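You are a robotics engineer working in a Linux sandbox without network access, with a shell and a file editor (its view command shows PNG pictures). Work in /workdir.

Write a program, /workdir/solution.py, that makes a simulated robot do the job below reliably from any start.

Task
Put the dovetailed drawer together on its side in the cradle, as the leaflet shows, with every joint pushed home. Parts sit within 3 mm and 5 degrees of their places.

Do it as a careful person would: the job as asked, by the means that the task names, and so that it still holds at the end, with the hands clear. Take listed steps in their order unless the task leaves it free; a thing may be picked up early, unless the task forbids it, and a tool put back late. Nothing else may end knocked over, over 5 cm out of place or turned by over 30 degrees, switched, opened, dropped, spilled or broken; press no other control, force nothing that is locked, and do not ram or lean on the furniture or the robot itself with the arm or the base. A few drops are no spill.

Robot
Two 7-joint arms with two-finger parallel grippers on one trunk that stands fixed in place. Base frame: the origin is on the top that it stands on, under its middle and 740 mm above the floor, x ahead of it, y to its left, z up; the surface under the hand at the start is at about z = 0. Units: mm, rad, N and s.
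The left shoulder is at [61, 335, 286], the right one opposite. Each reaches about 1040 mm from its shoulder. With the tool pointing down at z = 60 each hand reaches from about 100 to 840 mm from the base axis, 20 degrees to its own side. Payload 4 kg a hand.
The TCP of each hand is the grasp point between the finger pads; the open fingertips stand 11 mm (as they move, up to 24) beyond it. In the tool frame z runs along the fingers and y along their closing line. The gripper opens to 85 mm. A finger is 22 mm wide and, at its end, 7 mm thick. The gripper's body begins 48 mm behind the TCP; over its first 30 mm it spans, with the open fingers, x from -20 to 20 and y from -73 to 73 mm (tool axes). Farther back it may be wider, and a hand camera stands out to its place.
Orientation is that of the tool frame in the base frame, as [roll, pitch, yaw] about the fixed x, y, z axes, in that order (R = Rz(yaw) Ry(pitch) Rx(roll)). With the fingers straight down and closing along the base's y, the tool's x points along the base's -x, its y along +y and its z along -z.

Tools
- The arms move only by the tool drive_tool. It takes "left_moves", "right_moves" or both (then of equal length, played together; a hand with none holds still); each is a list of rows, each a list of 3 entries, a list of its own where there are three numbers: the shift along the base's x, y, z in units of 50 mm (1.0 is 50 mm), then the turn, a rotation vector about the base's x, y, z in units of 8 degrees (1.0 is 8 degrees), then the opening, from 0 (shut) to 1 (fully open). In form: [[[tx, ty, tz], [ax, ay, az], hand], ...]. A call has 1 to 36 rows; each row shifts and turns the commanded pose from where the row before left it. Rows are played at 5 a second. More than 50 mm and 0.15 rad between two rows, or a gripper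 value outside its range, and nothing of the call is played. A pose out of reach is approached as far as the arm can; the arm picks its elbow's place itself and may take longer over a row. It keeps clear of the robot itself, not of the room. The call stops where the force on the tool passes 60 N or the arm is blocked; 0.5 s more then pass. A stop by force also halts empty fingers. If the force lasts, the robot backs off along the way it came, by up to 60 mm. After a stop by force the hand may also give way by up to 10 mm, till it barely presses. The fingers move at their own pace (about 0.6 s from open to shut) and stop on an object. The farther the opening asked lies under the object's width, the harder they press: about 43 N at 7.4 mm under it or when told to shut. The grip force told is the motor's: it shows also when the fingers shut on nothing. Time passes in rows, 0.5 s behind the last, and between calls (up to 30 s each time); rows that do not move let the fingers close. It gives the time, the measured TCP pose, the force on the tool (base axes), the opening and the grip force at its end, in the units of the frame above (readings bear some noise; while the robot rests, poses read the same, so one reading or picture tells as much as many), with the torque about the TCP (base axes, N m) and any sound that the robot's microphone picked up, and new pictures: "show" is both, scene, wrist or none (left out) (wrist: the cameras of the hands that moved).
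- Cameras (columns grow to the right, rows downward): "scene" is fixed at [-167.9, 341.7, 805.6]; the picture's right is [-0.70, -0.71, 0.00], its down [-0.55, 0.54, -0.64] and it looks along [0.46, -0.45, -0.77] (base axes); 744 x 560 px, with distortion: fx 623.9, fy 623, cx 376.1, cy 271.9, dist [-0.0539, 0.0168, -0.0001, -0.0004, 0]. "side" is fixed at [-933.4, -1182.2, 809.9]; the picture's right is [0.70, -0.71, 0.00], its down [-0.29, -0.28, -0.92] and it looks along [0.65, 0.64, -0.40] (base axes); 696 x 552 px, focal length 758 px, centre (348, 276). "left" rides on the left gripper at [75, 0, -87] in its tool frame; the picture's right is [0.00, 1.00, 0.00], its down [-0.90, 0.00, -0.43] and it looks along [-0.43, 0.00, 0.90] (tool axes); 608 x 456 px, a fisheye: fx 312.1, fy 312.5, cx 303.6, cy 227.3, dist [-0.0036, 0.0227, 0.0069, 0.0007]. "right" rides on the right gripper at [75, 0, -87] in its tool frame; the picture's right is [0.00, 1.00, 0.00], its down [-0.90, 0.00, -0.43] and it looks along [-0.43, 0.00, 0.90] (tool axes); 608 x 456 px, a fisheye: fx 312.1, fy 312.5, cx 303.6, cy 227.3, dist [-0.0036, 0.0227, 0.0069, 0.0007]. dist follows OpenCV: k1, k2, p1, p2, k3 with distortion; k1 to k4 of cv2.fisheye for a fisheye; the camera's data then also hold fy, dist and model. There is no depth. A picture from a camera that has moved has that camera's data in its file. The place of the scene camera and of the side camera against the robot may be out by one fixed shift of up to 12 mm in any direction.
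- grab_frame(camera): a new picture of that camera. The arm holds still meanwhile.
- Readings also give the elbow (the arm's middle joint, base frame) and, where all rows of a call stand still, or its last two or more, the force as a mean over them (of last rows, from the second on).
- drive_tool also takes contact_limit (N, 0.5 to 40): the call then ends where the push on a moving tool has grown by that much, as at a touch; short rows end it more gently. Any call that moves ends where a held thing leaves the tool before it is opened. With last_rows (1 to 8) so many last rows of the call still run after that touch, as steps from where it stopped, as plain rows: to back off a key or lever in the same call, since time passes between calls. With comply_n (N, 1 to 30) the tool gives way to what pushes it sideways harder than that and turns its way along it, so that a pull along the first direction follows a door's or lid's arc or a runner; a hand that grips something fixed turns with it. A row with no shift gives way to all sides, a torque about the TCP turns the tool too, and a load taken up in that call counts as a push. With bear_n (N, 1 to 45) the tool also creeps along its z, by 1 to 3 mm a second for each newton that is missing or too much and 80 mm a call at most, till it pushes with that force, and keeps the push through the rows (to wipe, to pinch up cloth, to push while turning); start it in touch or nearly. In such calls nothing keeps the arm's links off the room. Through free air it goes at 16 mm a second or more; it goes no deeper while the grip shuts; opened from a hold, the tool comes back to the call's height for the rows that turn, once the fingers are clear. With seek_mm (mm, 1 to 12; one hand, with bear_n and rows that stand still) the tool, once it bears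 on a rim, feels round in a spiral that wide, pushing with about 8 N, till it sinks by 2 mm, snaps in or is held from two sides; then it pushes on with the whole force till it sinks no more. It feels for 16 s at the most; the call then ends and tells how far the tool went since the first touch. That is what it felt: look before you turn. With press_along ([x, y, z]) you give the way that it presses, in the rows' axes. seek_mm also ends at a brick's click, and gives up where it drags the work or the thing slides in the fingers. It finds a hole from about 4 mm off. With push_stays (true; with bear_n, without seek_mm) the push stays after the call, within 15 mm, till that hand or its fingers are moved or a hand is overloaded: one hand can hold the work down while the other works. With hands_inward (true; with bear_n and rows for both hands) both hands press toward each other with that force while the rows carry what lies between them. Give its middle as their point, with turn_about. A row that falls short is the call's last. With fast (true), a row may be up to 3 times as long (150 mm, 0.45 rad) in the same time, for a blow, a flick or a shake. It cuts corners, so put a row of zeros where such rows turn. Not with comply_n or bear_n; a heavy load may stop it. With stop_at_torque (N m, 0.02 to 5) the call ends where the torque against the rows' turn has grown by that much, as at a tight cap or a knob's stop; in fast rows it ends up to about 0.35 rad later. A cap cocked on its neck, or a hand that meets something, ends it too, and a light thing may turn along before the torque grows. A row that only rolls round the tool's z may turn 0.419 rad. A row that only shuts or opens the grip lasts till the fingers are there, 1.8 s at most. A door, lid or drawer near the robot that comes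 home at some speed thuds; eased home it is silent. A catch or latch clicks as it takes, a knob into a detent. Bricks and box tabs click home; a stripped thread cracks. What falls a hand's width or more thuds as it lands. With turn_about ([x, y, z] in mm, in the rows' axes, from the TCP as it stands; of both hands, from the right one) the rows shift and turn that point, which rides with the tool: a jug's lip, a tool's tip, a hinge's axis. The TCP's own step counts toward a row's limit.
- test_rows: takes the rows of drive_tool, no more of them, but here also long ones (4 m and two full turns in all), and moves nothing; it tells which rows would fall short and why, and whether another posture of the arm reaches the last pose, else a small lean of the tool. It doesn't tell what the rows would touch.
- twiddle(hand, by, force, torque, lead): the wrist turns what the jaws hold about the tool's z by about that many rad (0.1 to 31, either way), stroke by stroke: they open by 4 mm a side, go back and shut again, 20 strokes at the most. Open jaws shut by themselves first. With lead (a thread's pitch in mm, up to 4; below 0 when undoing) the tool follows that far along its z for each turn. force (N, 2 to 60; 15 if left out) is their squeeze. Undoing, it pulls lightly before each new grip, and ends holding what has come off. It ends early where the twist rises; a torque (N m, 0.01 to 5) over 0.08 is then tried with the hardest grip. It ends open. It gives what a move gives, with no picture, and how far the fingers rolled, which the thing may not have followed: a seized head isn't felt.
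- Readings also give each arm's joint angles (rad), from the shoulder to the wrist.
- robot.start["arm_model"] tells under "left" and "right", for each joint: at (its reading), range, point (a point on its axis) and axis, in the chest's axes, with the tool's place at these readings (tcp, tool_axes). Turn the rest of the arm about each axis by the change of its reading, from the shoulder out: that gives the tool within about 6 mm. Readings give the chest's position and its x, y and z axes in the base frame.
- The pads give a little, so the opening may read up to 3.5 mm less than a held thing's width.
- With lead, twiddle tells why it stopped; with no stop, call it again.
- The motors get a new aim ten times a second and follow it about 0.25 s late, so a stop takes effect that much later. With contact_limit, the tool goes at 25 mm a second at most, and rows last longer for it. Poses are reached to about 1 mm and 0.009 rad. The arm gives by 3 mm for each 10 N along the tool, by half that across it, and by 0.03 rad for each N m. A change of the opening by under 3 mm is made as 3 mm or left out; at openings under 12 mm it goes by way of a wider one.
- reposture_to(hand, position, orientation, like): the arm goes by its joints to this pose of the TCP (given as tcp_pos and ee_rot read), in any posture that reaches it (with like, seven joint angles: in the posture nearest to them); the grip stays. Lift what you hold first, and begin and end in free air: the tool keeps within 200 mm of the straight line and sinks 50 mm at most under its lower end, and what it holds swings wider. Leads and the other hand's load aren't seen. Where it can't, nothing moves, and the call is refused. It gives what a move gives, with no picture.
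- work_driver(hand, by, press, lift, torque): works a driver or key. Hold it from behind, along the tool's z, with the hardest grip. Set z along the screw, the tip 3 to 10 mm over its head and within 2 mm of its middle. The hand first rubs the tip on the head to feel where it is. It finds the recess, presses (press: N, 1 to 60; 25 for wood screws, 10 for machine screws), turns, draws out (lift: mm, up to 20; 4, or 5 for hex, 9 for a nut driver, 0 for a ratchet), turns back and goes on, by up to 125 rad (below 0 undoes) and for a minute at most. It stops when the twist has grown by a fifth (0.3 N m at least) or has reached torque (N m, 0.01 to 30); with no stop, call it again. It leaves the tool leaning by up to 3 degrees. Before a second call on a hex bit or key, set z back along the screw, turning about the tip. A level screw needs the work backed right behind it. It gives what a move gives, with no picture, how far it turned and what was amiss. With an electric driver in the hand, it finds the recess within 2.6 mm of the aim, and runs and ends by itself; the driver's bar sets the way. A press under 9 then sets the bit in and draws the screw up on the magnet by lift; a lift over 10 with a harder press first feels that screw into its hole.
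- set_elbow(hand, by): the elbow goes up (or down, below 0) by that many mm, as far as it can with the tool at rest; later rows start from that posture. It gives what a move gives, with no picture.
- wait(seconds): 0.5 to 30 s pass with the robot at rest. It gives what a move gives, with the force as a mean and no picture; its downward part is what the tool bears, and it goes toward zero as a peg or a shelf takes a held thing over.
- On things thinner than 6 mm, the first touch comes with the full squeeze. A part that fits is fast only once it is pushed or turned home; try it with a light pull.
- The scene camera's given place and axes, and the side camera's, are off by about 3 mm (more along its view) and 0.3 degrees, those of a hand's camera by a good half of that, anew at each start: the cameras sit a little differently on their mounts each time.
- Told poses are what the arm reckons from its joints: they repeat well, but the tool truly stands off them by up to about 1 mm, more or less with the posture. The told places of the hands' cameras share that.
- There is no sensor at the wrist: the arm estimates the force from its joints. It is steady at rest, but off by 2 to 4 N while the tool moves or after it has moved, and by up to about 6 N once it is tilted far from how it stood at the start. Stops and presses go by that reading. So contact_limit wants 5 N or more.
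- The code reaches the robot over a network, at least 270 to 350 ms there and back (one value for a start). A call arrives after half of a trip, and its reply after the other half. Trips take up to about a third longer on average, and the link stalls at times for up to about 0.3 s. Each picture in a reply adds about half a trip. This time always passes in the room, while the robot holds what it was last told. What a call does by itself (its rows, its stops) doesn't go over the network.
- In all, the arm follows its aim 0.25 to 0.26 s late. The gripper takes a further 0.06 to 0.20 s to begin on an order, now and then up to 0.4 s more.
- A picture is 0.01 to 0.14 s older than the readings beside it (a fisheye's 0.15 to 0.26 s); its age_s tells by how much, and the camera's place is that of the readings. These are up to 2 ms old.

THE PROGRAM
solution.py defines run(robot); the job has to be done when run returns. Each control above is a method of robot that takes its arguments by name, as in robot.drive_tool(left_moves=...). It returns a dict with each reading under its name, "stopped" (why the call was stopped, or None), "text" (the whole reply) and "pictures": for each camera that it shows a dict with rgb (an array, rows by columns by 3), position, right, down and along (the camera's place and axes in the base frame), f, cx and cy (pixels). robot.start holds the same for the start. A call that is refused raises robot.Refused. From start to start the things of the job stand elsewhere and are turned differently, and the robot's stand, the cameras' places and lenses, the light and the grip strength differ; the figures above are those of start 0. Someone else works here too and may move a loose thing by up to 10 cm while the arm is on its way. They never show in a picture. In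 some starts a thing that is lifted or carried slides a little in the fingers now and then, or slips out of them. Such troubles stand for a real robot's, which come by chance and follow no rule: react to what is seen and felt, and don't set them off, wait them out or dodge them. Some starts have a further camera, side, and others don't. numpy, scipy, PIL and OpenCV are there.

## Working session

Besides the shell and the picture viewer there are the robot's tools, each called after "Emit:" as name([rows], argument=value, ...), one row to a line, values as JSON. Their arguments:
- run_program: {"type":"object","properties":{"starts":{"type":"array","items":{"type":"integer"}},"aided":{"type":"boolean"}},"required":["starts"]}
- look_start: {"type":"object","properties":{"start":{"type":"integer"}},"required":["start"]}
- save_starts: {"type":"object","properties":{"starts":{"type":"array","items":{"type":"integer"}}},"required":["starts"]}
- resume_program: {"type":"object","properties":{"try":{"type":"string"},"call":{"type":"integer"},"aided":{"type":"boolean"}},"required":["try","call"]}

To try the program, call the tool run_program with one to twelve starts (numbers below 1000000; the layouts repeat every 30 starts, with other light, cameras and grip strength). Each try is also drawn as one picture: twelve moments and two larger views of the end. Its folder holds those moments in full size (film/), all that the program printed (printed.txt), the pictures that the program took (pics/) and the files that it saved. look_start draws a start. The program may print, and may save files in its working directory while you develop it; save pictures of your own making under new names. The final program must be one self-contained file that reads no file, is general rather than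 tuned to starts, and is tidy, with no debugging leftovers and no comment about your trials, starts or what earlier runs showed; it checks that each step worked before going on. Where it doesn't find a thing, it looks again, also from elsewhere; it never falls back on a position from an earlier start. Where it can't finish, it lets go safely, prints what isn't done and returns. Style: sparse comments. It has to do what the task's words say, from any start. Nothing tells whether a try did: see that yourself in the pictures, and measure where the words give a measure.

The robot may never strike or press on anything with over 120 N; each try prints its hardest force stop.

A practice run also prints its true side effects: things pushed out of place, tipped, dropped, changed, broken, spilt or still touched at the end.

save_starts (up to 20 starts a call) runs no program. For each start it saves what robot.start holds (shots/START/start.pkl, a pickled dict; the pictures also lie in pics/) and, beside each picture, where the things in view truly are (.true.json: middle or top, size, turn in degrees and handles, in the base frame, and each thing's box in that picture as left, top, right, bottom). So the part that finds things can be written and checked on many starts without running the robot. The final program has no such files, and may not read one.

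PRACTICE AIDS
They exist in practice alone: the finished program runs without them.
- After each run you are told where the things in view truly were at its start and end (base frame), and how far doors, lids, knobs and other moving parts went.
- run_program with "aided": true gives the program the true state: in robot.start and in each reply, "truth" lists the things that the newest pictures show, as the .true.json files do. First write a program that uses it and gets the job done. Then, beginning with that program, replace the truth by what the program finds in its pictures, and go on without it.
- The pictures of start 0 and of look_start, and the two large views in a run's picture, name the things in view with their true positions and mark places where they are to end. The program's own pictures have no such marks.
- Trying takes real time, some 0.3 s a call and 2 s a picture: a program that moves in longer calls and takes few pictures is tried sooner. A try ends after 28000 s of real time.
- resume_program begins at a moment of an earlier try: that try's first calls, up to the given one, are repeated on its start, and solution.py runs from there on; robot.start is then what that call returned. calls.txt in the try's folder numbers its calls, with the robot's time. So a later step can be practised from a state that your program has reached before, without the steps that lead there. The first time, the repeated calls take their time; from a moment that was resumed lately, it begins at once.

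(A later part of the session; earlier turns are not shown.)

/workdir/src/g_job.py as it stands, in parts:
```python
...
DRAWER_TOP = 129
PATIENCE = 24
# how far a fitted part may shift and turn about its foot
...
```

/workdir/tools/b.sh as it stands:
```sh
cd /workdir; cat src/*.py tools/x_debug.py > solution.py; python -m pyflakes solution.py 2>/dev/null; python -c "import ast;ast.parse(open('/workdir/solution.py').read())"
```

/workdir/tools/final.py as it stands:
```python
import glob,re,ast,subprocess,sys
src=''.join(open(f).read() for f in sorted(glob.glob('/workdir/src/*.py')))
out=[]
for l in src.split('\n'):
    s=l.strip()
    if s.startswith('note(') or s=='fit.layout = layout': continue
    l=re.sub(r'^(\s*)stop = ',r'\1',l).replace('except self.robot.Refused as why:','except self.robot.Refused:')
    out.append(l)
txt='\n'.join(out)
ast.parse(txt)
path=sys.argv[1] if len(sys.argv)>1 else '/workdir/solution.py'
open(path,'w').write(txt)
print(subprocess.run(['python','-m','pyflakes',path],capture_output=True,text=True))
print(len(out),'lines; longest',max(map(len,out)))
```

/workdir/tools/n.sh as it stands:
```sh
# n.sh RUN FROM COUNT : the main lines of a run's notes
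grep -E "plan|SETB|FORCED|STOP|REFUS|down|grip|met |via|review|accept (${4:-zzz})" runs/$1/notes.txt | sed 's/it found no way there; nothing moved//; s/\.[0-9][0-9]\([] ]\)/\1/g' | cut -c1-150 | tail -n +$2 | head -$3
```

```bash
cd /workdir; grep -E "plan (draw )?upper|SETB|FORCED|STOP|REFUS|down|via|accept upper.*n1[0-9][0-9][0-9]|slip upper.*True" runs/050_start305/notes.txt | sed 's/it found no way there; nothing moved//; s/\.[0-9][0-9]\([] ]\)/\1/g; s/text=.*//' | cut -c1-170 | uniq -f2 | head -70
```

```text
#188 v49 plan upper side hand=right span=56 direct=True start=[304 -353 21 | -182 -86 -2232] end=[220 19 130 | -205 -199 -1559]
#199 v52 SETBACK the upper side slipped out of the fingers 
#224 v63 accept upper side ok=True fit=q0 c0 m0 n1880 pose=[317 -370 13 | 104 242 -767]
#227 v65 plan upper side hand=right span=56 direct=True start=[319 -372 29 | 245 98 794] end=[220 18 140 | 6 0 1573]
#240 v69 SETBACK the upper side slipped out of the fingers 
#260 v80 accept upper side ok=True fit=q0 c0 m0 n1622 pose=[136 17 6 | -2 -3 -21]
#263 v82 plan draw upper side hand=left tool=[136 10 34 | 293 79 -520] shift=[ -0. -70.   0.]
#265 v82 down upper side off=[-0 -0.2   5] f=[-0.9  0.1  2.5]
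#266 v82 down drawn upper side off=[  0 -69.7   -1] f=[-0.1  3.5  9.4] 
#274 v85 accept upper side ok=True fit=q0 c0 m0 n1204 pose=[142 -54 7 | -8 14 3128]
#276 v87 plan upper side hand=left span=56 direct=False start=[141 -135 23 | -11 3 1557] end=[358 -1 20 | 0 -0 1571]
#292 v90 down upper side off=[0 0 0 | -0 -0 2] f=[ 0.4 -0.8  1.3]
#299 v93 accept upper side ok=True fit=q0 c0 m0 n1477 pose=[357 79 6 | 0 3 3]
#302 v95 plan upper side hand=left span=56 direct=True start=[358 79 21 | 3 2 1573] end=[220 18 139 | 6 0 1573]
#312 v98 SETBACK the upper side slipped out of the fingers 
#335 v109 accept upper side ok=True fit=q0 c0 m0 n1667 pose=[306 48 7 | 1 0 61]
#338 v111 plan upper side hand=right span=56 direct=False start=[309 -5 22 | 1 -0 1632] end=[311 -427 20 | -0 -0 524]
#355 v114 down upper side off=[-0 -0 2 | 8 -1 2] f=[-1.8 -0.3  1.8]
#363 v117 accept upper side ok=True fit=q0 c0 m0 n1347 pose=[358 -399 7 | 3 -1 -1043]
#366 v119 plan upper side hand=right span=56 direct=True start=[358 -399 21 | 4 2 -2614] end=[220 18 139 | -0 6 -1569]
#376 v122 SETBACK the upper side slipped out of the fingers 
#401 v135 plan upper side hand=left span=56 direct=False start=[353 -37 22 | -640 589 1554] end=[350 115 122 | 410 -711 991]
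#405 v135 via left share=0 y=241 spin=-2.21
#407 v135 via left share=0 y=209 spin=-2.72
#408 v135 via left share=0 y=86 spin=2.12
#410 v135 SETBACK the upper side is out of reach 
#438 v148 plan upper side hand=left span=56 direct=False start=[350 16 19 | -641 586 1554] end=[348 122 176 | 206 -767 496]
#442 v148 via left share=0 y=267 spin=-2.22
#444 v148 via left share=0 y=236 spin=-2.73
#445 v148 via left share=0 y=130 spin=2.10
#447 v148 SETBACK the upper side is out of reach 
#474 v161 plan upper side hand=right span=56 direct=False start=[356 -64 23 | 432 -407 1605] end=[334 160 95 | 815 815 -1412]
#477 v163 accept upper side ok=True fit=q0 c0 m0 n1549 pose=[356 -65 6 | -117 3139 -0]
#483 v163 via right share=0 y=46 spin=2.99
#486 v163 via right share=0 y=-9 spin=-2.97
#488 v163 via right share=0 y=93 spin=-1.93
#491 v163 SETBACK the place for the upper side is out of reach 
#493 v163 via right share=0 y=40 spin=-2.02
#497 v163 via right share=0 y=-24 spin=-2.05
#501 v163 via right share=0 y=56 spin=-2.08
#505 v163 SETBACK the place for the upper side is out of reach 
#509 v164 down upper side off=[0 -0 -0 | 1 2 3] f=[-1.8 -0.2  2.5]
#521 v167 accept upper side ok=True fit=q0 c0 m0 n1468 pose=[286 -377 95 | -2 -2220 2222]
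#526 v169 plan upper side hand=right span=56 direct=True start=[286 -382 95 | 814 -816 1412] end=[220 19 128 | 410 417 -1530]
#538 v172 via right share=0 y=-182 spin=3.04
#545 v173 FORCED upper side at=[-60 0 32 | 0 -0 -0]
#547 v173 SETBACK the upper side slipped out of the fingers 
#551 v173 via right share=0 y=-188 spin=2.34
#578 v186 plan draw upper side hand=right tool=[155 21 45 | 0 0 0] shift=[-35.    60   0.  ]
#580 v186 down upper side off=[-0 -0  2] f=[-2.  -1.   2.6]
#581 v186 down drawn upper side off=[-34  62  -8] f=[-2.2 -2.1 10.9] 
#591 v189 accept upper side ok=True fit=q0 c0 m0 n1520 pose=[125 67 6 | 8 4 6]
#594 v191 plan upper side hand=right span=56 direct=False start=[124 148 21 | 3 9 -1565] end=[358 89 20 | 0 0 -1571]
#608 v194 down upper side off=[0 0 1 | 1 0 2] f=[-1.2 -2.   2.5]
#623 v199 plan upper side hand=right span=56 direct=False start=[357 -74 22 | 415 -407 1528] end=[344 -56 176 | -1333 357 2309]
#625 v199 via right share=0 y=-322 spin=0.85
#629 v201 accept upper side ok=True fit=q0 c0 m0 n1488 pose=[359 5 6 | 2 3139 -3]
#633 v201 SETBACK the upper side slipped out of the fingers 
#659 v214 plan upper side hand=right span=56 direct=False start=[357 3 22 | 413 -408 1541] end=[374 -146 95 | -1079 623 1869]
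#661 v214 via right share=0 y=-283 spin=0.84
#666 v216 accept upper side ok=True fit=q0 c0 m0 n1550 pose=[358 4 7 | -19 3138 3]
#678 v217 down upper side off=[0 -0 -0 | -1 1 -1] f=[-2.4 -1.8  3.2]
#690 v220 accept upper side ok=True fit=q0 c0 m0 n1605 pose=[382 -161 95 | -511 1929 -1927]
```

```bash
cd /workdir; grep -E "(grip|slip|plan) upper|SETB|swing" runs/050_start305/notes.txt | awk -F'#' '{split($2,a," "); if (a[1]>=188 && a[1]<=380) print}' | grep -B1 -A0 -E "upper" | cut -c1-150 | head -70; cat tools/t51.py
```

```text
#188 v49 plan upper side hand=right span=56.00 direct=True start=[304.16 -353.55 21.79 | -182 -86 -2232] end=[220.25 19.15 130.17 | -205 -199 -1559]
--
#191 v49 swing right extra=0 t=640.20
#196 v51 grip upper side width=55.90 squeeze=25.90 force=[-2.  -0.4  0.6]
#198 v52 slip upper side firm=q0.80 n319 x=[-0.16  0.43 -0.86] best=q0.80 n319 bx=[-0.16  0.43 -0.86] moved=False
#199 v52 SETBACK the upper side slipped out of the fingers 
--
#225 v63 swing right extra=0 t=782.60
#227 v65 plan upper side hand=right span=56.00 direct=True start=[319.82 -372.95 29.04 | 245 98 794] end=[220.00 18.98 140.33 | 6 0 1573]
#229 v65 swing right extra=45 t=804.10
#234 v67 grip upper side width=55.90 squeeze=25.70 force=[-0.6  0.1  0.5]
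#236 v68 slip upper side firm=q0.76 n225 x=[ 0.26 -0.18  0.32] best=q0.76 n225 bx=[ 0.26 -0.18  0.32] moved=False
#238 v68 swing right extra=0 t=825.30
#239 v69 slip upper side firm=q0.77 n225 x=[ 0.01 -0.18 -2.38] best=q0.77 n225 bx=[ 0.01 -0.18 -2.38] moved=False
#240 v69 SETBACK the upper side slipped out of the fingers 
--
#271 v82 swing right extra=0 t=981.80
#276 v87 plan upper side hand=left span=56.00 direct=False start=[141.59 -135.28 23.32 | -11 3 1557] end=[358.00 -1.00 20.87 | 0 -0 1571]
--
#281 v87 swing left extra=45 t=1027.20
#286 v89 grip upper side width=55.90 squeeze=25.80 force=[-0.9 -0.1  2. ]
#289 v89 swing left extra=0 t=1044.20
#290 v90 slip upper side firm=q0.42 n242 x=[-0.05 -0.18 -0.95] best=q0.42 n242 bx=[-0.05 -0.18 -0.95] moved=False
--
#300 v93 swing left extra=0 t=1075.50
#302 v95 plan upper side hand=left span=56.00 direct=True start=[358.03 79.35 21.42 | 3 2 1573] end=[220.29 18.98 139.23 | 6 0 1573]
#303 v95 swing left extra=0 t=1088.00
#308 v97 grip upper side width=55.90 squeeze=25.40 force=[-1.4  0.5 -0.4]
#310 v98 slip upper side firm=q0.82 n223 x=[ 0.23 -0.13 -2.48] best=q0.82 n223 bx=[ 0.23 -0.13 -2.48] moved=False
#312 v98 SETBACK the upper side slipped out of the fingers 
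--
#336 v109 swing left extra=0 t=1215.30
#338 v111 plan upper side hand=right span=56.00 direct=False start=[309.60 -5.51 22.03 | 1 -0 1632] end=[311.23 -427.00 20.87 | -0 -0 524]
--
#341 v111 swing right extra=135 t=1245.60
#346 v113 grip upper side width=55.90 squeeze=25.40 force=[-1.  -1.3  2.4]
#352 v113 swing right extra=135 t=1268.20
#353 v114 slip upper side firm=q0.80 n231 x=[ 0.06 -0.22  1.29] best=q0.80 n231 bx=[ 0.06 -0.22  1.29] moved=False
--
#364 v117 swing right extra=0 t=1315.30
#366 v119 plan upper side hand=right span=56.00 direct=True start=[358.42 -399.34 21.98 | 4 2 -2614] end=[220.29 18.98 139.23 | -0 6 -1569]
#367 v119 swing right extra=0 t=1327.90
#372 v121 grip upper side width=55.90 squeeze=25.60 force=[-1.4  0.   1.6]
#374 v122 slip upper side firm=q0.81 n243 x=[ 0.37 -0.84 -1.53] best=q0.81 n243 bx=[ 0.37 -0.84 -1.53] moved=False
#376 v122 SETBACK the upper side slipped out of the fingers 
import glob,re,collections,numpy as np
st=collections.defaultdict(lambda:[0,0,0]); ev=[]
for f in sorted(glob.glob('runs/0[2-9]*/notes.txt')):
    L=open(f).read().split('\n')
    if any('FORCED' in l for l in L): continue
    cur=None;pz={};plan=None
    for l in L:
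        m=re.search(r'accept (.*?) ok=True.*pose=\[\S+ \S+ (\S+)',l)
        if m: pz[m.group(1)]=float(m.group(2))
        m=re.search(r'plan (.*?) hand=\w+ span=(\S+) direct=(\w+) start=\[(\S+) (\S+) (\S+)',l)
        if m: plan=m
        m=re.search(r'^#(\d+) v\d+ grip (.*?) width',l)
        if m and plan:
            name=m.group(2); dz=float(plan.group(6))-pz.get(name,0)
            key=(name if name in('upper side','bottom') else 'div' if 'div' in name else 'end', float(plan.group(2))>20, plan.group(3), (dz<9) if name=='upper side' else None)
            cur=dict(key=key,call=int(m.group(1)),stage='lift',slid=False); st[key][0]+=1
        if cur:
            if ' slip ' in l:
                cur['stage']='carry' if cur['stage']=='lift' else 'fit'
                if 'moved=True' in l and not cur['slid']: cur['slid']=re.search(r'bx=(\[.*?\])',l).group(1); st[cur['key']][1]+=1; ev.append((cur['key'],f.split('/')[1],'slid',cur['stage'],cur['slid']))
            if 'slipped out' in l:
                st[cur['key']][2]+=1; ev.append((cur['key'],f.split('/')[1],'OUT',cur['stage'],int(re.match(r'#(\d+)',l).group(1))-cur['call'])); cur=None
            elif ' press ' in l or ' down ' in l: cur=None
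for k in sorted(st,key=str): print(k,st[k])
for e in sorted(ev,key=str):
    if e[2]=='OUT' or e[0][0]=='upper side': print(*e)
```

```bash
cd /workdir; sed -i 's/^PATIENCE = 24/PATIENCE = 36/' src/g_job.py; cp src/*.py tmp/bak7/; bash tools/b.sh; python tools/final.py >/dev/null; cp solution.py tmp/solution_clean_v2.py; bash tools/b.sh
```

```text
(no output)
```

Emit:
run_program(starts=[336,337,338,339,340,341,342,343,344,345,346,347], aided=true)

```text
start 336: the program ran to its end; ended at 711 s after 250 calls; force stops 0; side effects: none; picture: runs/051_start336/film.png
truly, at the start (base frame, mm): drawer front middle [432.0, 89.0, 60.0], turned 151.0 degrees; drawer back middle [421.0, 202.0, 68.0], turned -7.0 degrees; drawer bottom middle [382.0, -170.0, 60.0], turned -27.0 degrees; divider middle [322.0, 214.0, 60.0], turned -7.0 degrees; divider middle [371.0, 208.0, 60.0], turned -7.0 degrees; upper drawer side middle [273.0, -389.0, 6.0], turned 136.0 degrees; drawer leaflet middle [620.0, -118.0, 133.0], turned -98.0 degrees; panel block middle [381.0, -172.0, 15.0], turned -117.0 degrees; board rest middle [370.0, -275.0, 7.0], turned -90.0 degrees; carton leaflet middle [631.0, 355.0, 133.0], turned 90.0 degrees; lower drawer side middle [320.0, 20.0, 15.0], turned -90.0 degrees; slim diamond middle [470.0, 375.0, 10.0], turned -83.0 degrees; slotted block middle [346.0, 211.0, 15.0], turned -7.0 degrees; slim diamond middle [375.0, 422.0, 10.0], turned -86.0 degrees; slim diamond middle [470.0, 470.0, 10.0], turned -99.0 degrees; slim diamond middle [280.0, 375.0, 10.0], turned -96.0 degrees
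truly, at the end (base frame, mm): drawer front middle [320.0, 119.0, 69.0], turned -90.0 degrees; drawer back middle [320.0, -69.0, 69.0], turned -90.0 degrees; drawer bottom middle [339.0, 20.0, 69.0], turned -90.0 degrees; divider middle [314.0, 48.0, 69.0], turned -90.0 degrees; divider middle [314.0, -8.0, 69.0], turned -90.0 degrees; upper drawer side middle [320.0, 20.0, 123.0], turned -90.0 degrees; slim diamond middle [280.0, 470.0, 10.0], turned -82.0 degrees; slim diamond middle [280.0, 375.0, 10.0], turned -96.0 degrees; slim diamond middle [375.0, 422.0, 10.0], turned -86.0 degrees; slim diamond middle [470.0, 470.0, 10.0], turned -99.0 degrees; slim diamond middle [470.0, 375.0, 10.0], turned -83.0 degrees; ten-sided frame middle [335.0, 650.0, 12.0], turned -90.0 degrees; slotted block middle [346.0, 211.0, 15.0], turned -7.0 degrees; board rest middle [370.0, -275.0, 7.0], turned -90.0 degrees
The drawer is together.
fitted [1, 1, 1, 1, 1, 1] calls 250 views 63

start 337: the program ran to its end; ended at 1144 s after 360 calls; force stops 0; side effects: none; picture: runs/051_start337/film.png
truly, at the start (base frame, mm): drawer front middle [125.0, 86.0, 60.0], turned 159.0 degrees; drawer back middle [452.0, 177.0, 68.0], turned -26.0 degrees; drawer bottom middle [354.0, -156.0, 60.0], turned 34.0 degrees; divider middle [362.0, 220.0, 60.0], turned -26.0 degrees; divider middle [407.0, 199.0, 60.0], turned -26.0 degrees; upper drawer side middle [369.0, -412.0, 6.0], turned -41.0 degrees; panel block middle [355.0, -158.0, 15.0], turned -56.0 degrees; drawer leaflet middle [638.0, -161.0, 133.0], turned -89.0 degrees; board rest middle [370.0, -275.0, 7.0], turned -90.0 degrees; lower drawer side middle [320.0, 20.0, 15.0], turned -90.0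 degrees; slotted block middle [384.0, 209.0, 15.0], turned -26.0 degrees; slim diamond middle [470.0, 375.0, 10.0], turned -83.0 degrees; slim diamond middle [280.0, 375.0, 10.0], turned -96.0 degrees; slim diamond middle [375.0, 422.0, 10.0], turned -86.0 degrees; carton leaflet middle [631.0, 355.0, 133.0], turned 90.0 degrees; slim diamond middle [470.0, 470.0, 10.0], turned -99.0 degrees
truly, at the end (base frame, mm): drawer front middle [320.0, 120.0, 69.0], turned -90.0 degrees; drawer back middle [320.0, -68.0, 69.0], turned -90.0 degrees; drawer bottom middle [339.0, 21.0, 69.0], turned 90.0 degrees; divider middle [314.0, 49.0, 69.0], turned -90.0 degrees; divider middle [314.0, -7.0, 69.0], turned -90.0 degrees; upper drawer side middle [320.0, 21.0, 123.0], turned -90.0 degrees; slim diamond middle [280.0, 470.0, 10.0], turned -82.0 degrees; slim diamond middle [280.0, 375.0, 10.0], turned -96.0 degrees; slim diamond middle [375.0, 422.0, 10.0], turned -86.0 degrees; slim diamond middle [470.0, 470.0, 10.0], turned -99.0 degrees; slim diamond middle [470.0, 375.0, 10.0], turned -83.0 degrees; ten-sided frame middle [335.0, 650.0, 12.0], turned -90.0 degrees; slotted block middle [385.0, 209.0, 15.0], turned -26.0 degrees; board rest middle [370.0, -275.0, 7.0], turned -90.0 degrees; carton leaflet middle [631.0, 355.0, 133.0], turned 90.0 degrees
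Setback: the bottom slid as it was lifted.
Setback: the upper side slipped out of the fingers.
The upper side lies hemmed in; drawing it out.
The drawer is together.
fitted [1, 1, 1, 1, 1, 1] calls 360 views 111

start 338: the program ran to its end; ended at 652 s after 220 calls; force stops 0; side effects: none; picture: runs/051_start338/film.png
truly, at the start (base frame, mm): drawer front middle [421.0, 204.0, 60.0], turned 112.0 degrees; drawer back middle [280.0, 246.0, 68.0], turned 23.0 degrees; drawer bottom middle [296.0, -161.0, 60.0], turned -26.0 degrees; divider middle [188.0, 207.0, 60.0], turned 23.0 degrees; divider middle [234.0, 227.0, 60.0], turned 23.0 degrees; upper drawer side middle [247.0, -374.0, 6.0], turned 179.0 degrees; carton leaflet middle [581.0, 355.0, 133.0], turned 90.0 degrees; drawer leaflet middle [574.0, -132.0, 133.0], turned -86.0 degrees; lower drawer side middle [270.0, 20.0, 15.0], turned -90.0 degrees; panel block middle [295.0, -163.0, 15.0], turned -116.0 degrees; slim diamond middle [420.0, 375.0, 10.0], turned -83.0 degrees; slim diamond middle [420.0, 470.0, 10.0], turned -99.0 degrees; slim diamond middle [325.0, 422.0, 10.0], turned -86.0 degrees; board rest middle [320.0, -275.0, 7.0], turned -90.0 degrees; slim diamond middle [230.0, 375.0, 10.0], turned -96.0 degrees; slotted block middle [211.0, 217.0, 15.0], turned 23.0 degrees
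truly, at the end (base frame, mm): drawer front middle [271.0, 118.0, 69.0], turned -90.0 degrees; drawer back middle [271.0, -70.0, 69.0], turned -90.0 degrees; drawer bottom middle [290.0, 20.0, 69.0], turned -90.0 degrees; divider middle [265.0, -9.0, 69.0], turned -90.0 degrees; divider middle [266.0, 47.0, 69.0], turned -90.0 degrees; upper drawer side middle [271.0, 20.0, 123.0], turned -90.0 degrees; slim diamond middle [325.0, 422.0, 10.0], turned -86.0 degrees; slim diamond middle [230.0, 470.0, 10.0], turned -82.0 degrees; slim diamond middle [230.0, 375.0, 10.0], turned -96.0 degrees; slim diamond middle [420.0, 470.0, 10.0], turned -99.0 degrees; slim diamond middle [420.0, 375.0, 10.0], turned -83.0 degrees; ten-sided frame middle [285.0, 650.0, 12.0], turned -90.0 degrees; carton leaflet middle [581.0, 355.0, 133.0], turned 90.0 degrees; slotted block middle [211.0, 217.0, 15.0], turned 23.0 degrees; board rest middle [320.0, -275.0, 7.0], turned -90.0 degrees
The drawer is together.
fitted [1, 1, 1, 1, 1, 1] calls 220 views 59

start 339: the program ran to its end; ended at 664 s after 219 calls; force stops 0; side effects: none; picture: runs/051_start339/film.png
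truly, at the start (base frame, mm): drawer front middle [414.0, 63.0, 60.0], turned 31.0 degrees; drawer back middle [395.0, 214.0, 68.0], turned 4.0 degrees; drawer bottom middle [337.0, -227.0, 60.0], turned -13.0 degrees; divider middle [296.0, 208.0, 60.0], turned 4.0 degrees; divider middle [346.0, 211.0, 60.0], turned 4.0 degrees; upper drawer side middle [326.0, -429.0, 13.0], turned -38.0 degrees; drawer leaflet middle [573.0, -193.0, 133.0], turned -90.0 degrees; carton leaflet middle [581.0, 305.0, 133.0], turned 90.0 degrees; panel block middle [337.0, -230.0, 15.0], turned -103.0 degrees; slim diamond middle [420.0, 325.0, 10.0], turned -83.0 degrees; lower drawer side middle [270.0, -30.0, 15.0], turned -90.0 degrees; slotted block middle [321.0, 209.0, 15.0], turned 4.0 degrees; slim diamond middle [420.0, 420.0, 10.0], turned -99.0 degrees; slim diamond middle [325.0, 372.0, 10.0], turned -86.0 degrees; board rest middle [299.0, -376.0, 7.0], turned -83.0 degrees; slim diamond middle [230.0, 325.0, 10.0], turned -96.0 degrees
truly, at the end (base frame, mm): drawer front middle [269.0, 69.0, 69.0], turned -90.0 degrees; drawer back middle [270.0, -120.0, 69.0], turned -90.0 degrees; drawer bottom middle [288.0, -30.0, 69.0], turned -90.0 degrees; divider middle [264.0, -3.0, 69.0], turned -90.0 degrees; divider middle [263.0, -58.0, 69.0], turned -90.0 degrees; upper drawer side middle [270.0, -30.0, 123.0], turned -90.0 degrees; slim diamond middle [230.0, 420.0, 10.0], turned -82.0 degrees; slim diamond middle [325.0, 372.0, 10.0], turned -86.0 degrees; slim diamond middle [420.0, 420.0, 10.0], turned -99.0 degrees; slim diamond middle [230.0, 325.0, 10.0], turned -96.0 degrees; ten-sided frame middle [285.0, 600.0, 12.0], turned -90.0 degrees; board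 rest middle [299.0, -376.0, 7.0], turned -83.0 degrees; slim diamond middle [420.0, 325.0, 10.0], turned -83.0 degrees; slotted block middle [321.0, 209.0, 15.0], turned 4.0 degrees; carton leaflet middle [581.0, 305.0, 133.0], turned 90.0 degrees
The drawer is together.
fitted [1, 1, 1, 1, 1, 1] calls 219 views 59

start 340: the program ran to its end; ended at 739 s after 252 calls; force stops 0; side effects: none; picture: runs/051_start340/film.png
truly, at the start (base frame, mm): drawer front middle [427.0, -160.0, 60.0], turned -168.0 degrees; drawer back middle [378.0, 108.0, 68.0], turned 9.0 degrees; drawer bottom middle [365.0, -261.0, 60.0], turned 21.0 degrees; divider middle [279.0, 92.0, 60.0], turned 9.0 degrees; divider middle [329.0, 100.0, 60.0], turned 9.0 degrees; upper drawer side middle [230.0, -449.0, 6.0], turned 141.0 degrees; carton leaflet middle [581.0, 255.0, 133.0], turned 90.0 degrees; board rest middle [320.0, -375.0, 7.0], turned -90.0 degrees; panel block middle [366.0, -263.0, 15.0], turned -69.0 degrees; drawer leaflet middle [576.0, -234.0, 133.0], turned -90.0 degrees; slotted block middle [304.0, 96.0, 15.0], turned 9.0 degrees; slim diamond middle [420.0, 275.0, 10.0], turned -83.0 degrees; knob pack middle [800.0, 10.0, 16.0], turned -176.0 degrees; lower drawer side middle [270.0, -80.0, 15.0], turned -90.0 degrees; brown carton left top flap middle [833.0, 160.0, 8.0], turned to 0.0 degrees (shut 90.0, open 0.0); slim diamond middle [420.0, 370.0, 10.0], turned -99.0 degrees
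truly, at the end (base frame, mm): drawer front middle [269.0, 19.0, 69.0], turned -90.0 degrees; drawer back middle [269.0, -170.0, 69.0], turned -90.0 degrees; drawer bottom middle [289.0, -80.0, 69.0], turned 90.0 degrees; divider middle [264.0, -108.0, 69.0], turned -90.0 degrees; divider middle [264.0, -52.0, 69.0], turned -90.0 degrees; upper drawer side middle [269.0, -80.0, 123.0], turned -90.0 degrees; ten-sided frame middle [285.0, 550.0, 12.0], turned -90.0 degrees; slim diamond middle [230.0, 370.0, 10.0], turned -82.0 degrees; slim diamond middle [325.0, 322.0, 10.0], turned -86.0 degrees; slim diamond middle [420.0, 370.0, 10.0], turned -99.0 degrees; board rest middle [320.0, -375.0, 7.0], turned -90.0 degrees; slim diamond middle [230.0, 275.0, 10.0], turned -96.0 degrees; slim diamond middle [420.0, 275.0, 10.0], turned -83.0 degrees; panel block middle [365.0, -261.0, 15.0], turned -69.0 degrees; carton leaflet middle [581.0, 255.0, 133.0], turned 90.0 degrees
truly, parts that move: brown carton left top flap turns from 90 (shut) to 0 (open) degrees: 0 at the start, 0 to 0 on the way, 0 at the end
The first divider stands askew; setting it right.
The drawer is together.
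fitted [1, 1, 1, 1, 1, 1] calls 252 views 61

start 341: the program ran to its end; ended at 671 s after 217 calls; force stops 0; side effects: none; picture: runs/051_start341/film.png
truly, at the start (base frame, mm): drawer front middle [348.0, 79.0, 60.0], turned -157.0 degrees; drawer back middle [392.0, 188.0, 68.0], turned -6.0 degrees; drawer bottom middle [325.0, -196.0, 60.0], turned 14.0 degrees; divider middle [292.0, 198.0, 60.0], turned -6.0 degrees; divider middle [342.0, 193.0, 60.0], turned -6.0 degrees; upper drawer side middle [329.0, -329.0, 20.0], turned -177.0 degrees; drawer leaflet middle [580.0, -170.0, 133.0], turned -101.0 degrees; panel block middle [325.0, -198.0, 15.0], turned -76.0 degrees; lower drawer side middle [270.0, -30.0, 15.0], turned -90.0 degrees; carton leaflet middle [581.0, 305.0, 133.0], turned 90.0 degrees; slotted block middle [317.0, 196.0, 15.0], turned -6.0 degrees; board rest middle [357.0, -346.0, 7.0], turned -86.0 degrees; slim diamond middle [420.0, 325.0, 10.0], turned -83.0 degrees; slim diamond middle [325.0, 372.0, 10.0], turned -86.0 degrees; slim diamond middle [420.0, 420.0, 10.0], turned -99.0 degrees; slim diamond middle [230.0, 325.0, 10.0], turned -96.0 degrees
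truly, at the end (base frame, mm): drawer front middle [269.0, 69.0, 69.0], turned -90.0 degrees; drawer back middle [270.0, -119.0, 69.0], turned -90.0 degrees; drawer bottom middle [288.0, -30.0, 69.0], turned 90.0 degrees; divider middle [263.0, -58.0, 69.0], turned -90.0 degrees; divider middle [263.0, -2.0, 69.0], turned -90.0 degrees; upper drawer side middle [269.0, -30.0, 123.0], turned -90.0 degrees; slim diamond middle [230.0, 420.0, 10.0], turned -82.0 degrees; slim diamond middle [325.0, 372.0, 10.0], turned -86.0 degrees; slim diamond middle [420.0, 420.0, 10.0], turned -99.0 degrees; slim diamond middle [230.0, 325.0, 10.0], turned -96.0 degrees; ten-sided frame middle [285.0, 600.0, 12.0], turned -90.0 degrees; slim diamond middle [420.0, 325.0, 10.0], turned -83.0 degrees; board rest middle [357.0, -346.0, 7.0], turned -85.0 degrees; carton leaflet middle [581.0, 305.0, 133.0], turned 90.0 degrees; slotted block middle [313.0, 196.0, 15.0], turned -5.0 degrees
The drawer is together.
fitted [1, 1, 1, 1, 1, 1] calls 217 views 59

start 342: the program ran to its end; ended at 753 s after 264 calls; force stops 0; side effects: none; picture: runs/051_start342/film.png
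truly, at the start (base frame, mm): drawer front middle [75.0, 134.0, 60.0], turned -105.0 degrees; drawer back middle [379.0, 154.0, 68.0], turned 8.0 degrees; drawer bottom middle [164.0, -248.0, 60.0], turned 3.0 degrees; divider middle [280.0, 140.0, 60.0], turned 8.0 degrees; divider middle [329.0, 147.0, 60.0], turned 8.0 degrees; upper drawer side middle [193.0, -487.0, 6.0], turned 178.0 degrees; drawer leaflet middle [507.0, -199.0, 133.0], turned -87.0 degrees; carton leaflet middle [531.0, 255.0, 133.0], turned 90.0 degrees; slotted block middle [305.0, 144.0, 15.0], turned 8.0 degrees; slim diamond middle [370.0, 275.0, 10.0], turned -83.0 degrees; board rest middle [270.0, -375.0, 7.0], turned -90.0 degrees; lower drawer side middle [220.0, -80.0, 15.0], turned -90.0 degrees; panel block middle [164.0, -250.0, 15.0], turned -87.0 degrees; slim diamond middle [370.0, 370.0, 10.0], turned -99.0 degrees; slim diamond middle [275.0, 322.0, 10.0], turned -86.0 degrees; slim diamond middle [180.0, 275.0, 10.0], turned -96.0 degrees
truly, at the end (base frame, mm): drawer front middle [221.0, 19.0, 69.0], turned -90.0 degrees; drawer back middle [221.0, -170.0, 69.0], turned -90.0 degrees; drawer bottom middle [240.0, -80.0, 69.0], turned 90.0 degrees; divider middle [215.0, -53.0, 69.0], turned -90.0 degrees; divider middle [216.0, -109.0, 69.0], turned -90.0 degrees; upper drawer side middle [221.0, -81.0, 123.0], turned -90.0 degrees; slim diamond middle [370.0, 370.0, 10.0], turned -99.0 degrees; ten-sided frame middle [235.0, 550.0, 12.0], turned -90.0 degrees; slim diamond middle [275.0, 322.0, 10.0], turned -86.0 degrees; slim diamond middle [180.0, 370.0, 10.0], turned -82.0 degrees; board rest middle [270.0, -375.0, 7.0], turned -90.0 degrees; slim diamond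 middle [370.0, 275.0, 10.0], turned -83.0 degrees; slim diamond middle [180.0, 275.0, 10.0], turned -96.0 degrees; carton leaflet middle [531.0, 255.0, 133.0], turned 90.0 degrees; parquetry leaflet middle [539.0, 710.0, 133.0], turned -90.0 degrees
The front stands askew; setting it right.
The drawer is together.
fitted [1, 1, 1, 1, 1, 1] calls 264 views 64

start 343: the program ran to its end; ended at 890 s after 288 calls; force stops 0; side effects: none; picture: runs/051_start343/film.png
truly, at the start (base frame, mm): drawer front middle [474.0, -68.0, 15.0], turned -72.0 degrees; drawer back middle [374.0, 145.0, 68.0], turned 25.0 degrees; drawer bottom middle [282.0, -236.0, 60.0], turned -6.0 degrees; divider middle [283.0, 103.0, 60.0], turned 25.0 degrees; divider middle [329.0, 124.0, 60.0], turned 25.0 degrees; upper drawer side middle [390.0, -462.0, 9.0], turned -82.0 degrees; drawer leaflet middle [612.0, -293.0, 133.0], turned -84.0 degrees; slotted block middle [306.0, 113.0, 15.0], turned 25.0 degrees; slim diamond middle [470.0, 275.0, 10.0], turned -83.0 degrees; carton leaflet middle [631.0, 255.0, 133.0], turned 90.0 degrees; board rest middle [370.0, -375.0, 7.0], turned -90.0 degrees; slim diamond middle [375.0, 322.0, 10.0], turned -86.0 degrees; panel block middle [282.0, -239.0, 15.0], turned -96.0 degrees; slim diamond middle [280.0, 275.0, 10.0], turned -96.0 degrees; lower drawer side middle [320.0, -80.0, 15.0], turned -90.0 degrees; slim diamond middle [470.0, 370.0, 10.0], turned -99.0 degrees
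truly, at the end (base frame, mm): drawer front middle [319.0, 19.0, 69.0], turned -90.0 degrees; drawer back middle [320.0, -169.0, 69.0], turned -90.0 degrees; drawer bottom middle [338.0, -80.0, 69.0], turned -90.0 degrees; divider middle [314.0, -108.0, 69.0], turned 90.0 degrees; divider middle [313.0, -52.0, 69.0], turned -90.0 degrees; upper drawer side middle [320.0, -80.0, 123.0], turned -90.0 degrees; slim diamond middle [280.0, 370.0, 10.0], turned -82.0 degrees; ten-sided frame middle [335.0, 550.0, 12.0], turned -90.0 degrees; slim diamond middle [375.0, 322.0, 10.0], turned -86.0 degrees; board rest middle [370.0, -375.0, 7.0], turned -90.0 degrees; slim diamond middle [280.0, 275.0, 10.0], turned -96.0 degrees; slim diamond middle [470.0, 370.0, 10.0], turned -99.0 degrees; slim diamond middle [470.0, 275.0, 10.0], turned -83.0 degrees; panel block middle [282.0, -239.0, 15.0], turned -96.0 degrees
The drawer is together.
fitted [1, 1, 1, 1, 1, 1] calls 288 views 71

start 344: the program ran to its end; ended at 951 s after 276 calls; force stops 0; side effects: none; picture: runs/051_start344/film.png
truly, at the start (base frame, mm): drawer front middle [409.0, -189.0, 60.0], turned 162.0 degrees; drawer back middle [366.0, 86.0, 68.0], turned 17.0 degrees; drawer bottom middle [211.0, -303.0, 60.0], turned -30.0 degrees; divider middle [270.0, 56.0, 60.0], turned 17.0 degrees; divider middle [318.0, 71.0, 60.0], turned 17.0 degrees; upper drawer side middle [212.0, -530.0, 6.0], turned -61.0 degrees; drawer leaflet middle [571.0, -259.0, 133.0], turned -86.0 degrees; carton leaflet middle [581.0, 205.0, 133.0], turned 90.0 degrees; board rest middle [320.0, -425.0, 7.0], turned -90.0 degrees; knob pack middle [800.0, -40.0, 16.0], turned -176.0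 degrees; slotted block middle [294.0, 64.0, 15.0], turned 17.0 degrees; lower drawer side middle [270.0, -130.0, 15.0], turned -90.0 degrees; slim diamond middle [420.0, 225.0, 10.0], turned -83.0 degrees; brown carton left top flap middle [833.0, 110.0, 8.0], turned to 0.0 degrees (shut 90.0, open 0.0); brown carton front top flap middle [829.0, 140.0, 2.0], turned to 0.0 degrees (shut 90.0, open 0.0); oak doorstop middle [900.0, -120.0, 17.0], turned 176.0 degrees
truly, at the end (base frame, mm): drawer front middle [271.0, -31.0, 69.0], turned -90.0 degrees; drawer back middle [271.0, -220.0, 69.0], turned -90.0 degrees; drawer bottom middle [290.0, -131.0, 69.0], turned 90.0 degrees; divider middle [266.0, -158.0, 69.0], turned 90.0 degrees; divider middle [265.0, -102.0, 69.0], turned -90.0 degrees; upper drawer side middle [271.0, -130.0, 123.0], turned -90.0 degrees; ten-sided frame middle [285.0, 500.0, 12.0], turned -90.0 degrees; board rest middle [320.0, -425.0, 7.0], turned -90.0 degrees; slim diamond middle [230.0, 320.0, 10.0], turned -82.0 degrees; slim diamond middle [420.0, 320.0, 10.0], turned -99.0 degrees; slim diamond middle [325.0, 272.0, 10.0], turned -86.0 degrees; panel block middle [209.0, -305.0, 15.0], turned -120.0 degrees; slim diamond middle [230.0, 225.0, 10.0], turned -96.0 degrees; slim diamond middle [420.0, 225.0, 10.0], turned -83.0 degrees; broad diamond middle [420.0, 680.0, 10.0], turned -99.0 degrees; parquetry leaflet middle [589.0, 660.0, 133.0], turned -90.0 degrees
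truly, parts that move: brown carton left top flap turns from 90 (shut) to 0 (open) degrees: 0 at the start, 0 to 0 on the way, 0 at the end; brown carton front top flap turns from 90 (shut) to 0 (open) degrees: 0 at the start, 0 to 0 on the way, 0 at the end
Setback: the upper side slipped out of the fingers.
The upper side lies hemmed in; drawing it out.
The drawer is together.
fitted [1, 1, 1, 1, 1, 1] calls 276 views 81

start 345: the program ran to its end; ended at 1090 s after 329 calls; force stops 0; side effects: none; picture: runs/051_start345/film.png
truly, at the start (base frame, mm): drawer front middle [179.0, -68.0, 15.0], turned -88.0 degrees; drawer back middle [347.0, 141.0, 68.0], turned -30.0 degrees; drawer bottom middle [321.0, -186.0, 60.0], turned 6.0 degrees; divider middle [260.0, 190.0, 60.0], turned -30.0 degrees; divider middle [304.0, 165.0, 60.0], turned -30.0 degrees; upper drawer side middle [404.0, -409.0, 14.0], turned -123.0 degrees; drawer leaflet middle [633.0, -171.0, 133.0], turned -88.0 degrees; panel block middle [321.0, -189.0, 15.0], turned -84.0 degrees; board rest middle [329.0, -344.0, 7.0], turned -106.0 degrees; slotted block middle [282.0, 178.0, 15.0], turned -30.0 degrees; carton leaflet middle [631.0, 305.0, 133.0], turned 90.0 degrees; lower drawer side middle [320.0, -30.0, 15.0], turned -90.0 degrees; slim diamond middle [470.0, 325.0, 10.0], turned -83.0 degrees; slim diamond middle [375.0, 372.0, 10.0], turned -86.0 degrees; slim diamond middle [280.0, 325.0, 10.0], turned -96.0 degrees; slim diamond middle [470.0, 420.0, 10.0], turned -99.0 degrees
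truly, at the end (base frame, mm): drawer front middle [319.0, 69.0, 69.0], turned -90.0 degrees; drawer back middle [319.0, -120.0, 69.0], turned -90.0 degrees; drawer bottom middle [338.0, -30.0, 69.0], turned 90.0 degrees; divider middle [313.0, -58.0, 69.0], turned -90.0 degrees; divider middle [313.0, -2.0, 69.0], turned -90.0 degrees; upper drawer side middle [319.0, -30.0, 123.0], turned -90.0 degrees; slim diamond middle [280.0, 420.0, 10.0], turned -82.0 degrees; slim diamond middle [375.0, 372.0, 10.0], turned -86.0 degrees; slim diamond middle [280.0, 325.0, 10.0], turned -96.0 degrees; ten-sided frame middle [335.0, 600.0, 12.0], turned -90.0 degrees; slim diamond middle [470.0, 420.0, 10.0], turned -99.0 degrees; board rest middle [329.0, -344.0, 7.0], turned -107.0 degrees; slim diamond middle [470.0, 325.0, 10.0], turned -83.0 degrees; slotted block middle [280.0, 179.0, 15.0], turned -29.0 degrees
Setback: the front didn't stay where it was put.
The drawer is together.
fitted [1, 1, 1, 1, 1, 1] calls 329 views 89

start 346: the program ran to its end; ended at 668 s after 216 calls; force stops 0; side effects: none; picture: runs/051_start346/film.png
truly, at the start (base frame, mm): drawer front middle [119.0, 47.0, 60.0], turned -106.0 degrees; drawer back middle [319.0, 188.0, 68.0], turned -22.0 degrees; drawer bottom middle [227.0, -204.0, 60.0], turned -12.0 degrees; divider middle [226.0, 225.0, 60.0], turned -22.0 degrees; divider middle [272.0, 206.0, 60.0], turned -22.0 degrees; upper drawer side middle [273.0, -422.0, 16.0], turned 51.0 degrees; carton leaflet middle [581.0, 305.0, 133.0], turned 90.0 degrees; drawer leaflet middle [580.0, -138.0, 133.0], turned -88.0 degrees; slim diamond middle [420.0, 325.0, 10.0], turned -83.0 degrees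; slim diamond middle [420.0, 420.0, 10.0], turned -99.0 degrees; slim diamond middle [325.0, 372.0, 10.0], turned -86.0 degrees; slotted block middle [249.0, 216.0, 15.0], turned -22.0 degrees; panel block middle [227.0, -206.0, 15.0], turned -102.0 degrees; board rest middle [231.0, -340.0, 7.0], turned -103.0 degrees; slim diamond middle [230.0, 325.0, 10.0], turned -96.0 degrees; lower drawer side middle [270.0, -30.0, 15.0], turned -90.0 degrees
truly, at the end (base frame, mm): drawer front middle [269.0, 69.0, 69.0], turned -90.0 degrees; drawer back middle [269.0, -120.0, 69.0], turned -90.0 degrees; drawer bottom middle [288.0, -30.0, 69.0], turned -90.0 degrees; divider middle [263.0, -2.0, 69.0], turned -90.0 degrees; divider middle [263.0, -58.0, 69.0], turned -90.0 degrees; upper drawer side middle [270.0, -31.0, 123.0], turned -90.0 degrees; slim diamond middle [230.0, 420.0, 10.0], turned -82.0 degrees; slim diamond middle [325.0, 372.0, 10.0], turned -86.0 degrees; slim diamond middle [420.0, 420.0, 10.0], turned -99.0 degrees; slim diamond middle [230.0, 325.0, 10.0], turned -96.0 degrees; ten-sided frame middle [285.0, 600.0, 12.0], turned -90.0 degrees; slim diamond middle [420.0, 325.0, 10.0], turned -83.0 degrees; board rest middle [231.0, -340.0, 7.0], turned -103.0 degrees; slotted block middle [249.0, 216.0, 15.0], turned -22.0 degrees; carton leaflet middle [581.0, 305.0, 133.0], turned 90.0 degrees
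The drawer is together.
fitted [1, 1, 1, 1, 1, 1] calls 216 views 59

start 347: the program ran to its end; ended at 941 s after 290 calls; force stops 0; side effects: none; picture: runs/051_start347/film.png
truly, at the start (base frame, mm): drawer front middle [419.0, 142.0, 60.0], turned 14.0 degrees; drawer back middle [402.0, 336.0, 68.0], turned 11.0 degrees; drawer bottom middle [361.0, -115.0, 60.0], turned 38.0 degrees; divider middle [303.0, 317.0, 60.0], turned 11.0 degrees; divider middle [353.0, 327.0, 60.0], turned 11.0 degrees; upper drawer side middle [295.0, -324.0, 6.0], turned -156.0 degrees; drawer leaflet middle [572.0, -74.0, 133.0], turned -92.0 degrees; panel block middle [363.0, -117.0, 15.0], turned -52.0 degrees; carton leaflet middle [581.0, 405.0, 133.0], turned 90.0 degrees; lower drawer side middle [270.0, 70.0, 15.0], turned -90.0 degrees; slim diamond middle [420.0, 425.0, 10.0], turned -83.0 degrees; board rest middle [320.0, -225.0, 7.0], turned -90.0 degrees; slim diamond middle [420.0, 520.0, 10.0], turned -99.0 degrees; slim diamond middle [325.0, 472.0, 10.0], turned -86.0 degrees; slotted block middle [328.0, 322.0, 15.0], turned 11.0 degrees; slim diamond middle [230.0, 425.0, 10.0], turned -96.0 degrees
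truly, at the end (base frame, mm): drawer front middle [269.0, 168.0, 69.0], turned -90.0 degrees; drawer back middle [269.0, -20.0, 69.0], turned -90.0 degrees; drawer bottom middle [288.0, 69.0, 69.0], turned 90.0 degrees; divider middle [263.0, 42.0, 69.0], turned -90.0 degrees; divider middle [263.0, 97.0, 69.0], turned -90.0 degrees; upper drawer side middle [269.0, 70.0, 123.0], turned -90.0 degrees; slim diamond middle [325.0, 472.0, 10.0], turned -86.0 degrees; slim diamond middle [230.0, 425.0, 10.0], turned -96.0 degrees; slim diamond middle [230.0, 520.0, 10.0], turned -82.0 degrees; slotted block middle [328.0, 322.0, 15.0], turned 11.0 degrees; slim diamond middle [420.0, 425.0, 10.0], turned -83.0 degrees; slim diamond middle [420.0, 520.0, 10.0], turned -99.0 degrees; carton leaflet middle [581.0, 405.0, 133.0], turned 90.0 degrees; ten-sided frame middle [285.0, 700.0, 12.0], turned -90.0 degrees
Setback: the front slipped out of the fingers.
Setback: the first divider slipped out of the fingers.
Setback: the upper side slipped out of the fingers.
The drawer is together.
fitted [1, 1, 1, 1, 1, 1] calls 290 views 99
```

```bash
cd /workdir && export OMP_NUM_THREADS=1 OPENBLAS_NUM_THREADS=1 && python tools/final.py && diff solution.py tmp/solution_clean_v2.py && wc solution.py && grep -n "note(" solution.py; awk '{ if (length($0) > 130) print FILENAME": "FNR": "length($0) }' solution.py | head -40; grep -n "#" solution.py | head -80
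```

```text
CompletedProcess(args=['python', '-m', 'pyflakes', '/workdir/solution.py'], returncode=1, stdout='', stderr='
python3.13: No module named pyflakes\n')
1737 lines; longest 141
 1736 11311 89084 solution.py
solution.py: 643: 140
solution.py: 980: 141
solution.py: 1117: 135
solution.py: 1251: 132
solution.py: 1287: 132
solution.py: 1341: 134
solution.py: 1513: 132
solution.py: 1514: 136
solution.py: 1627: 131
solution.py: 1631: 137
17:# ---------------------------------------------------------------- poses
69:# ---------------------------------------------------------------- solids
145:# ---------------------------------------------------------------- the parts
146:# Every part's frame is at its middle, with the axes that it has in the finished
147:# drawer: x toward the bottom panel, y toward the front, z up.
222:# ---------------------------------------------------------------- the hand, in its tool frame
254:# ---------------------------------------------------------------- pictures
358:                # errors along one edge go together, so long edges count less for each sample
383:# ---------------------------------------------------------------- the arms
438:        # the wrist keeps in front of the mast and away from the other arm
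501:        # the robot keeps its aim to 0.1 mm, so only whole steps of that size are sent
584:# ---------------------------------------------------------------- finding things
586:# Colours against the grey top, as rows of log brightness, log red/green and log green/blue.
640:        # burnt-out pixels have lost most of their hue: they are pale wood or paper
895:# ---------------------------------------------------------------- choosing grasps
1029:        # a board's faces are best seen when they look to the sides
1037:# ---------------------------------------------------------------- the job
1046:# how far a fitted part may shift and turn about its foot
1050:# how far along x and y a part is swayed when it stands on something short of its seat
1069:    # ---- getting about
1163:    # ---- finding
1199:    # ---- checking
1234:            # under the upper side, the front and the back are as far down as it is
1246:        # one that leans far over is first brought up by the finger behind it
1261:    # ---- planning
1378:    # ---- handling
1493:    # ---- fitting
1559:            # the upper side slides along its length, where it has play
1618:        # a slide doesn't show on the bottom's edge, so the review has the last word
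1626:        # the upper side keeps beside the drawer while it is high enough to do harm by falling
1651:    # ---- the whole
```

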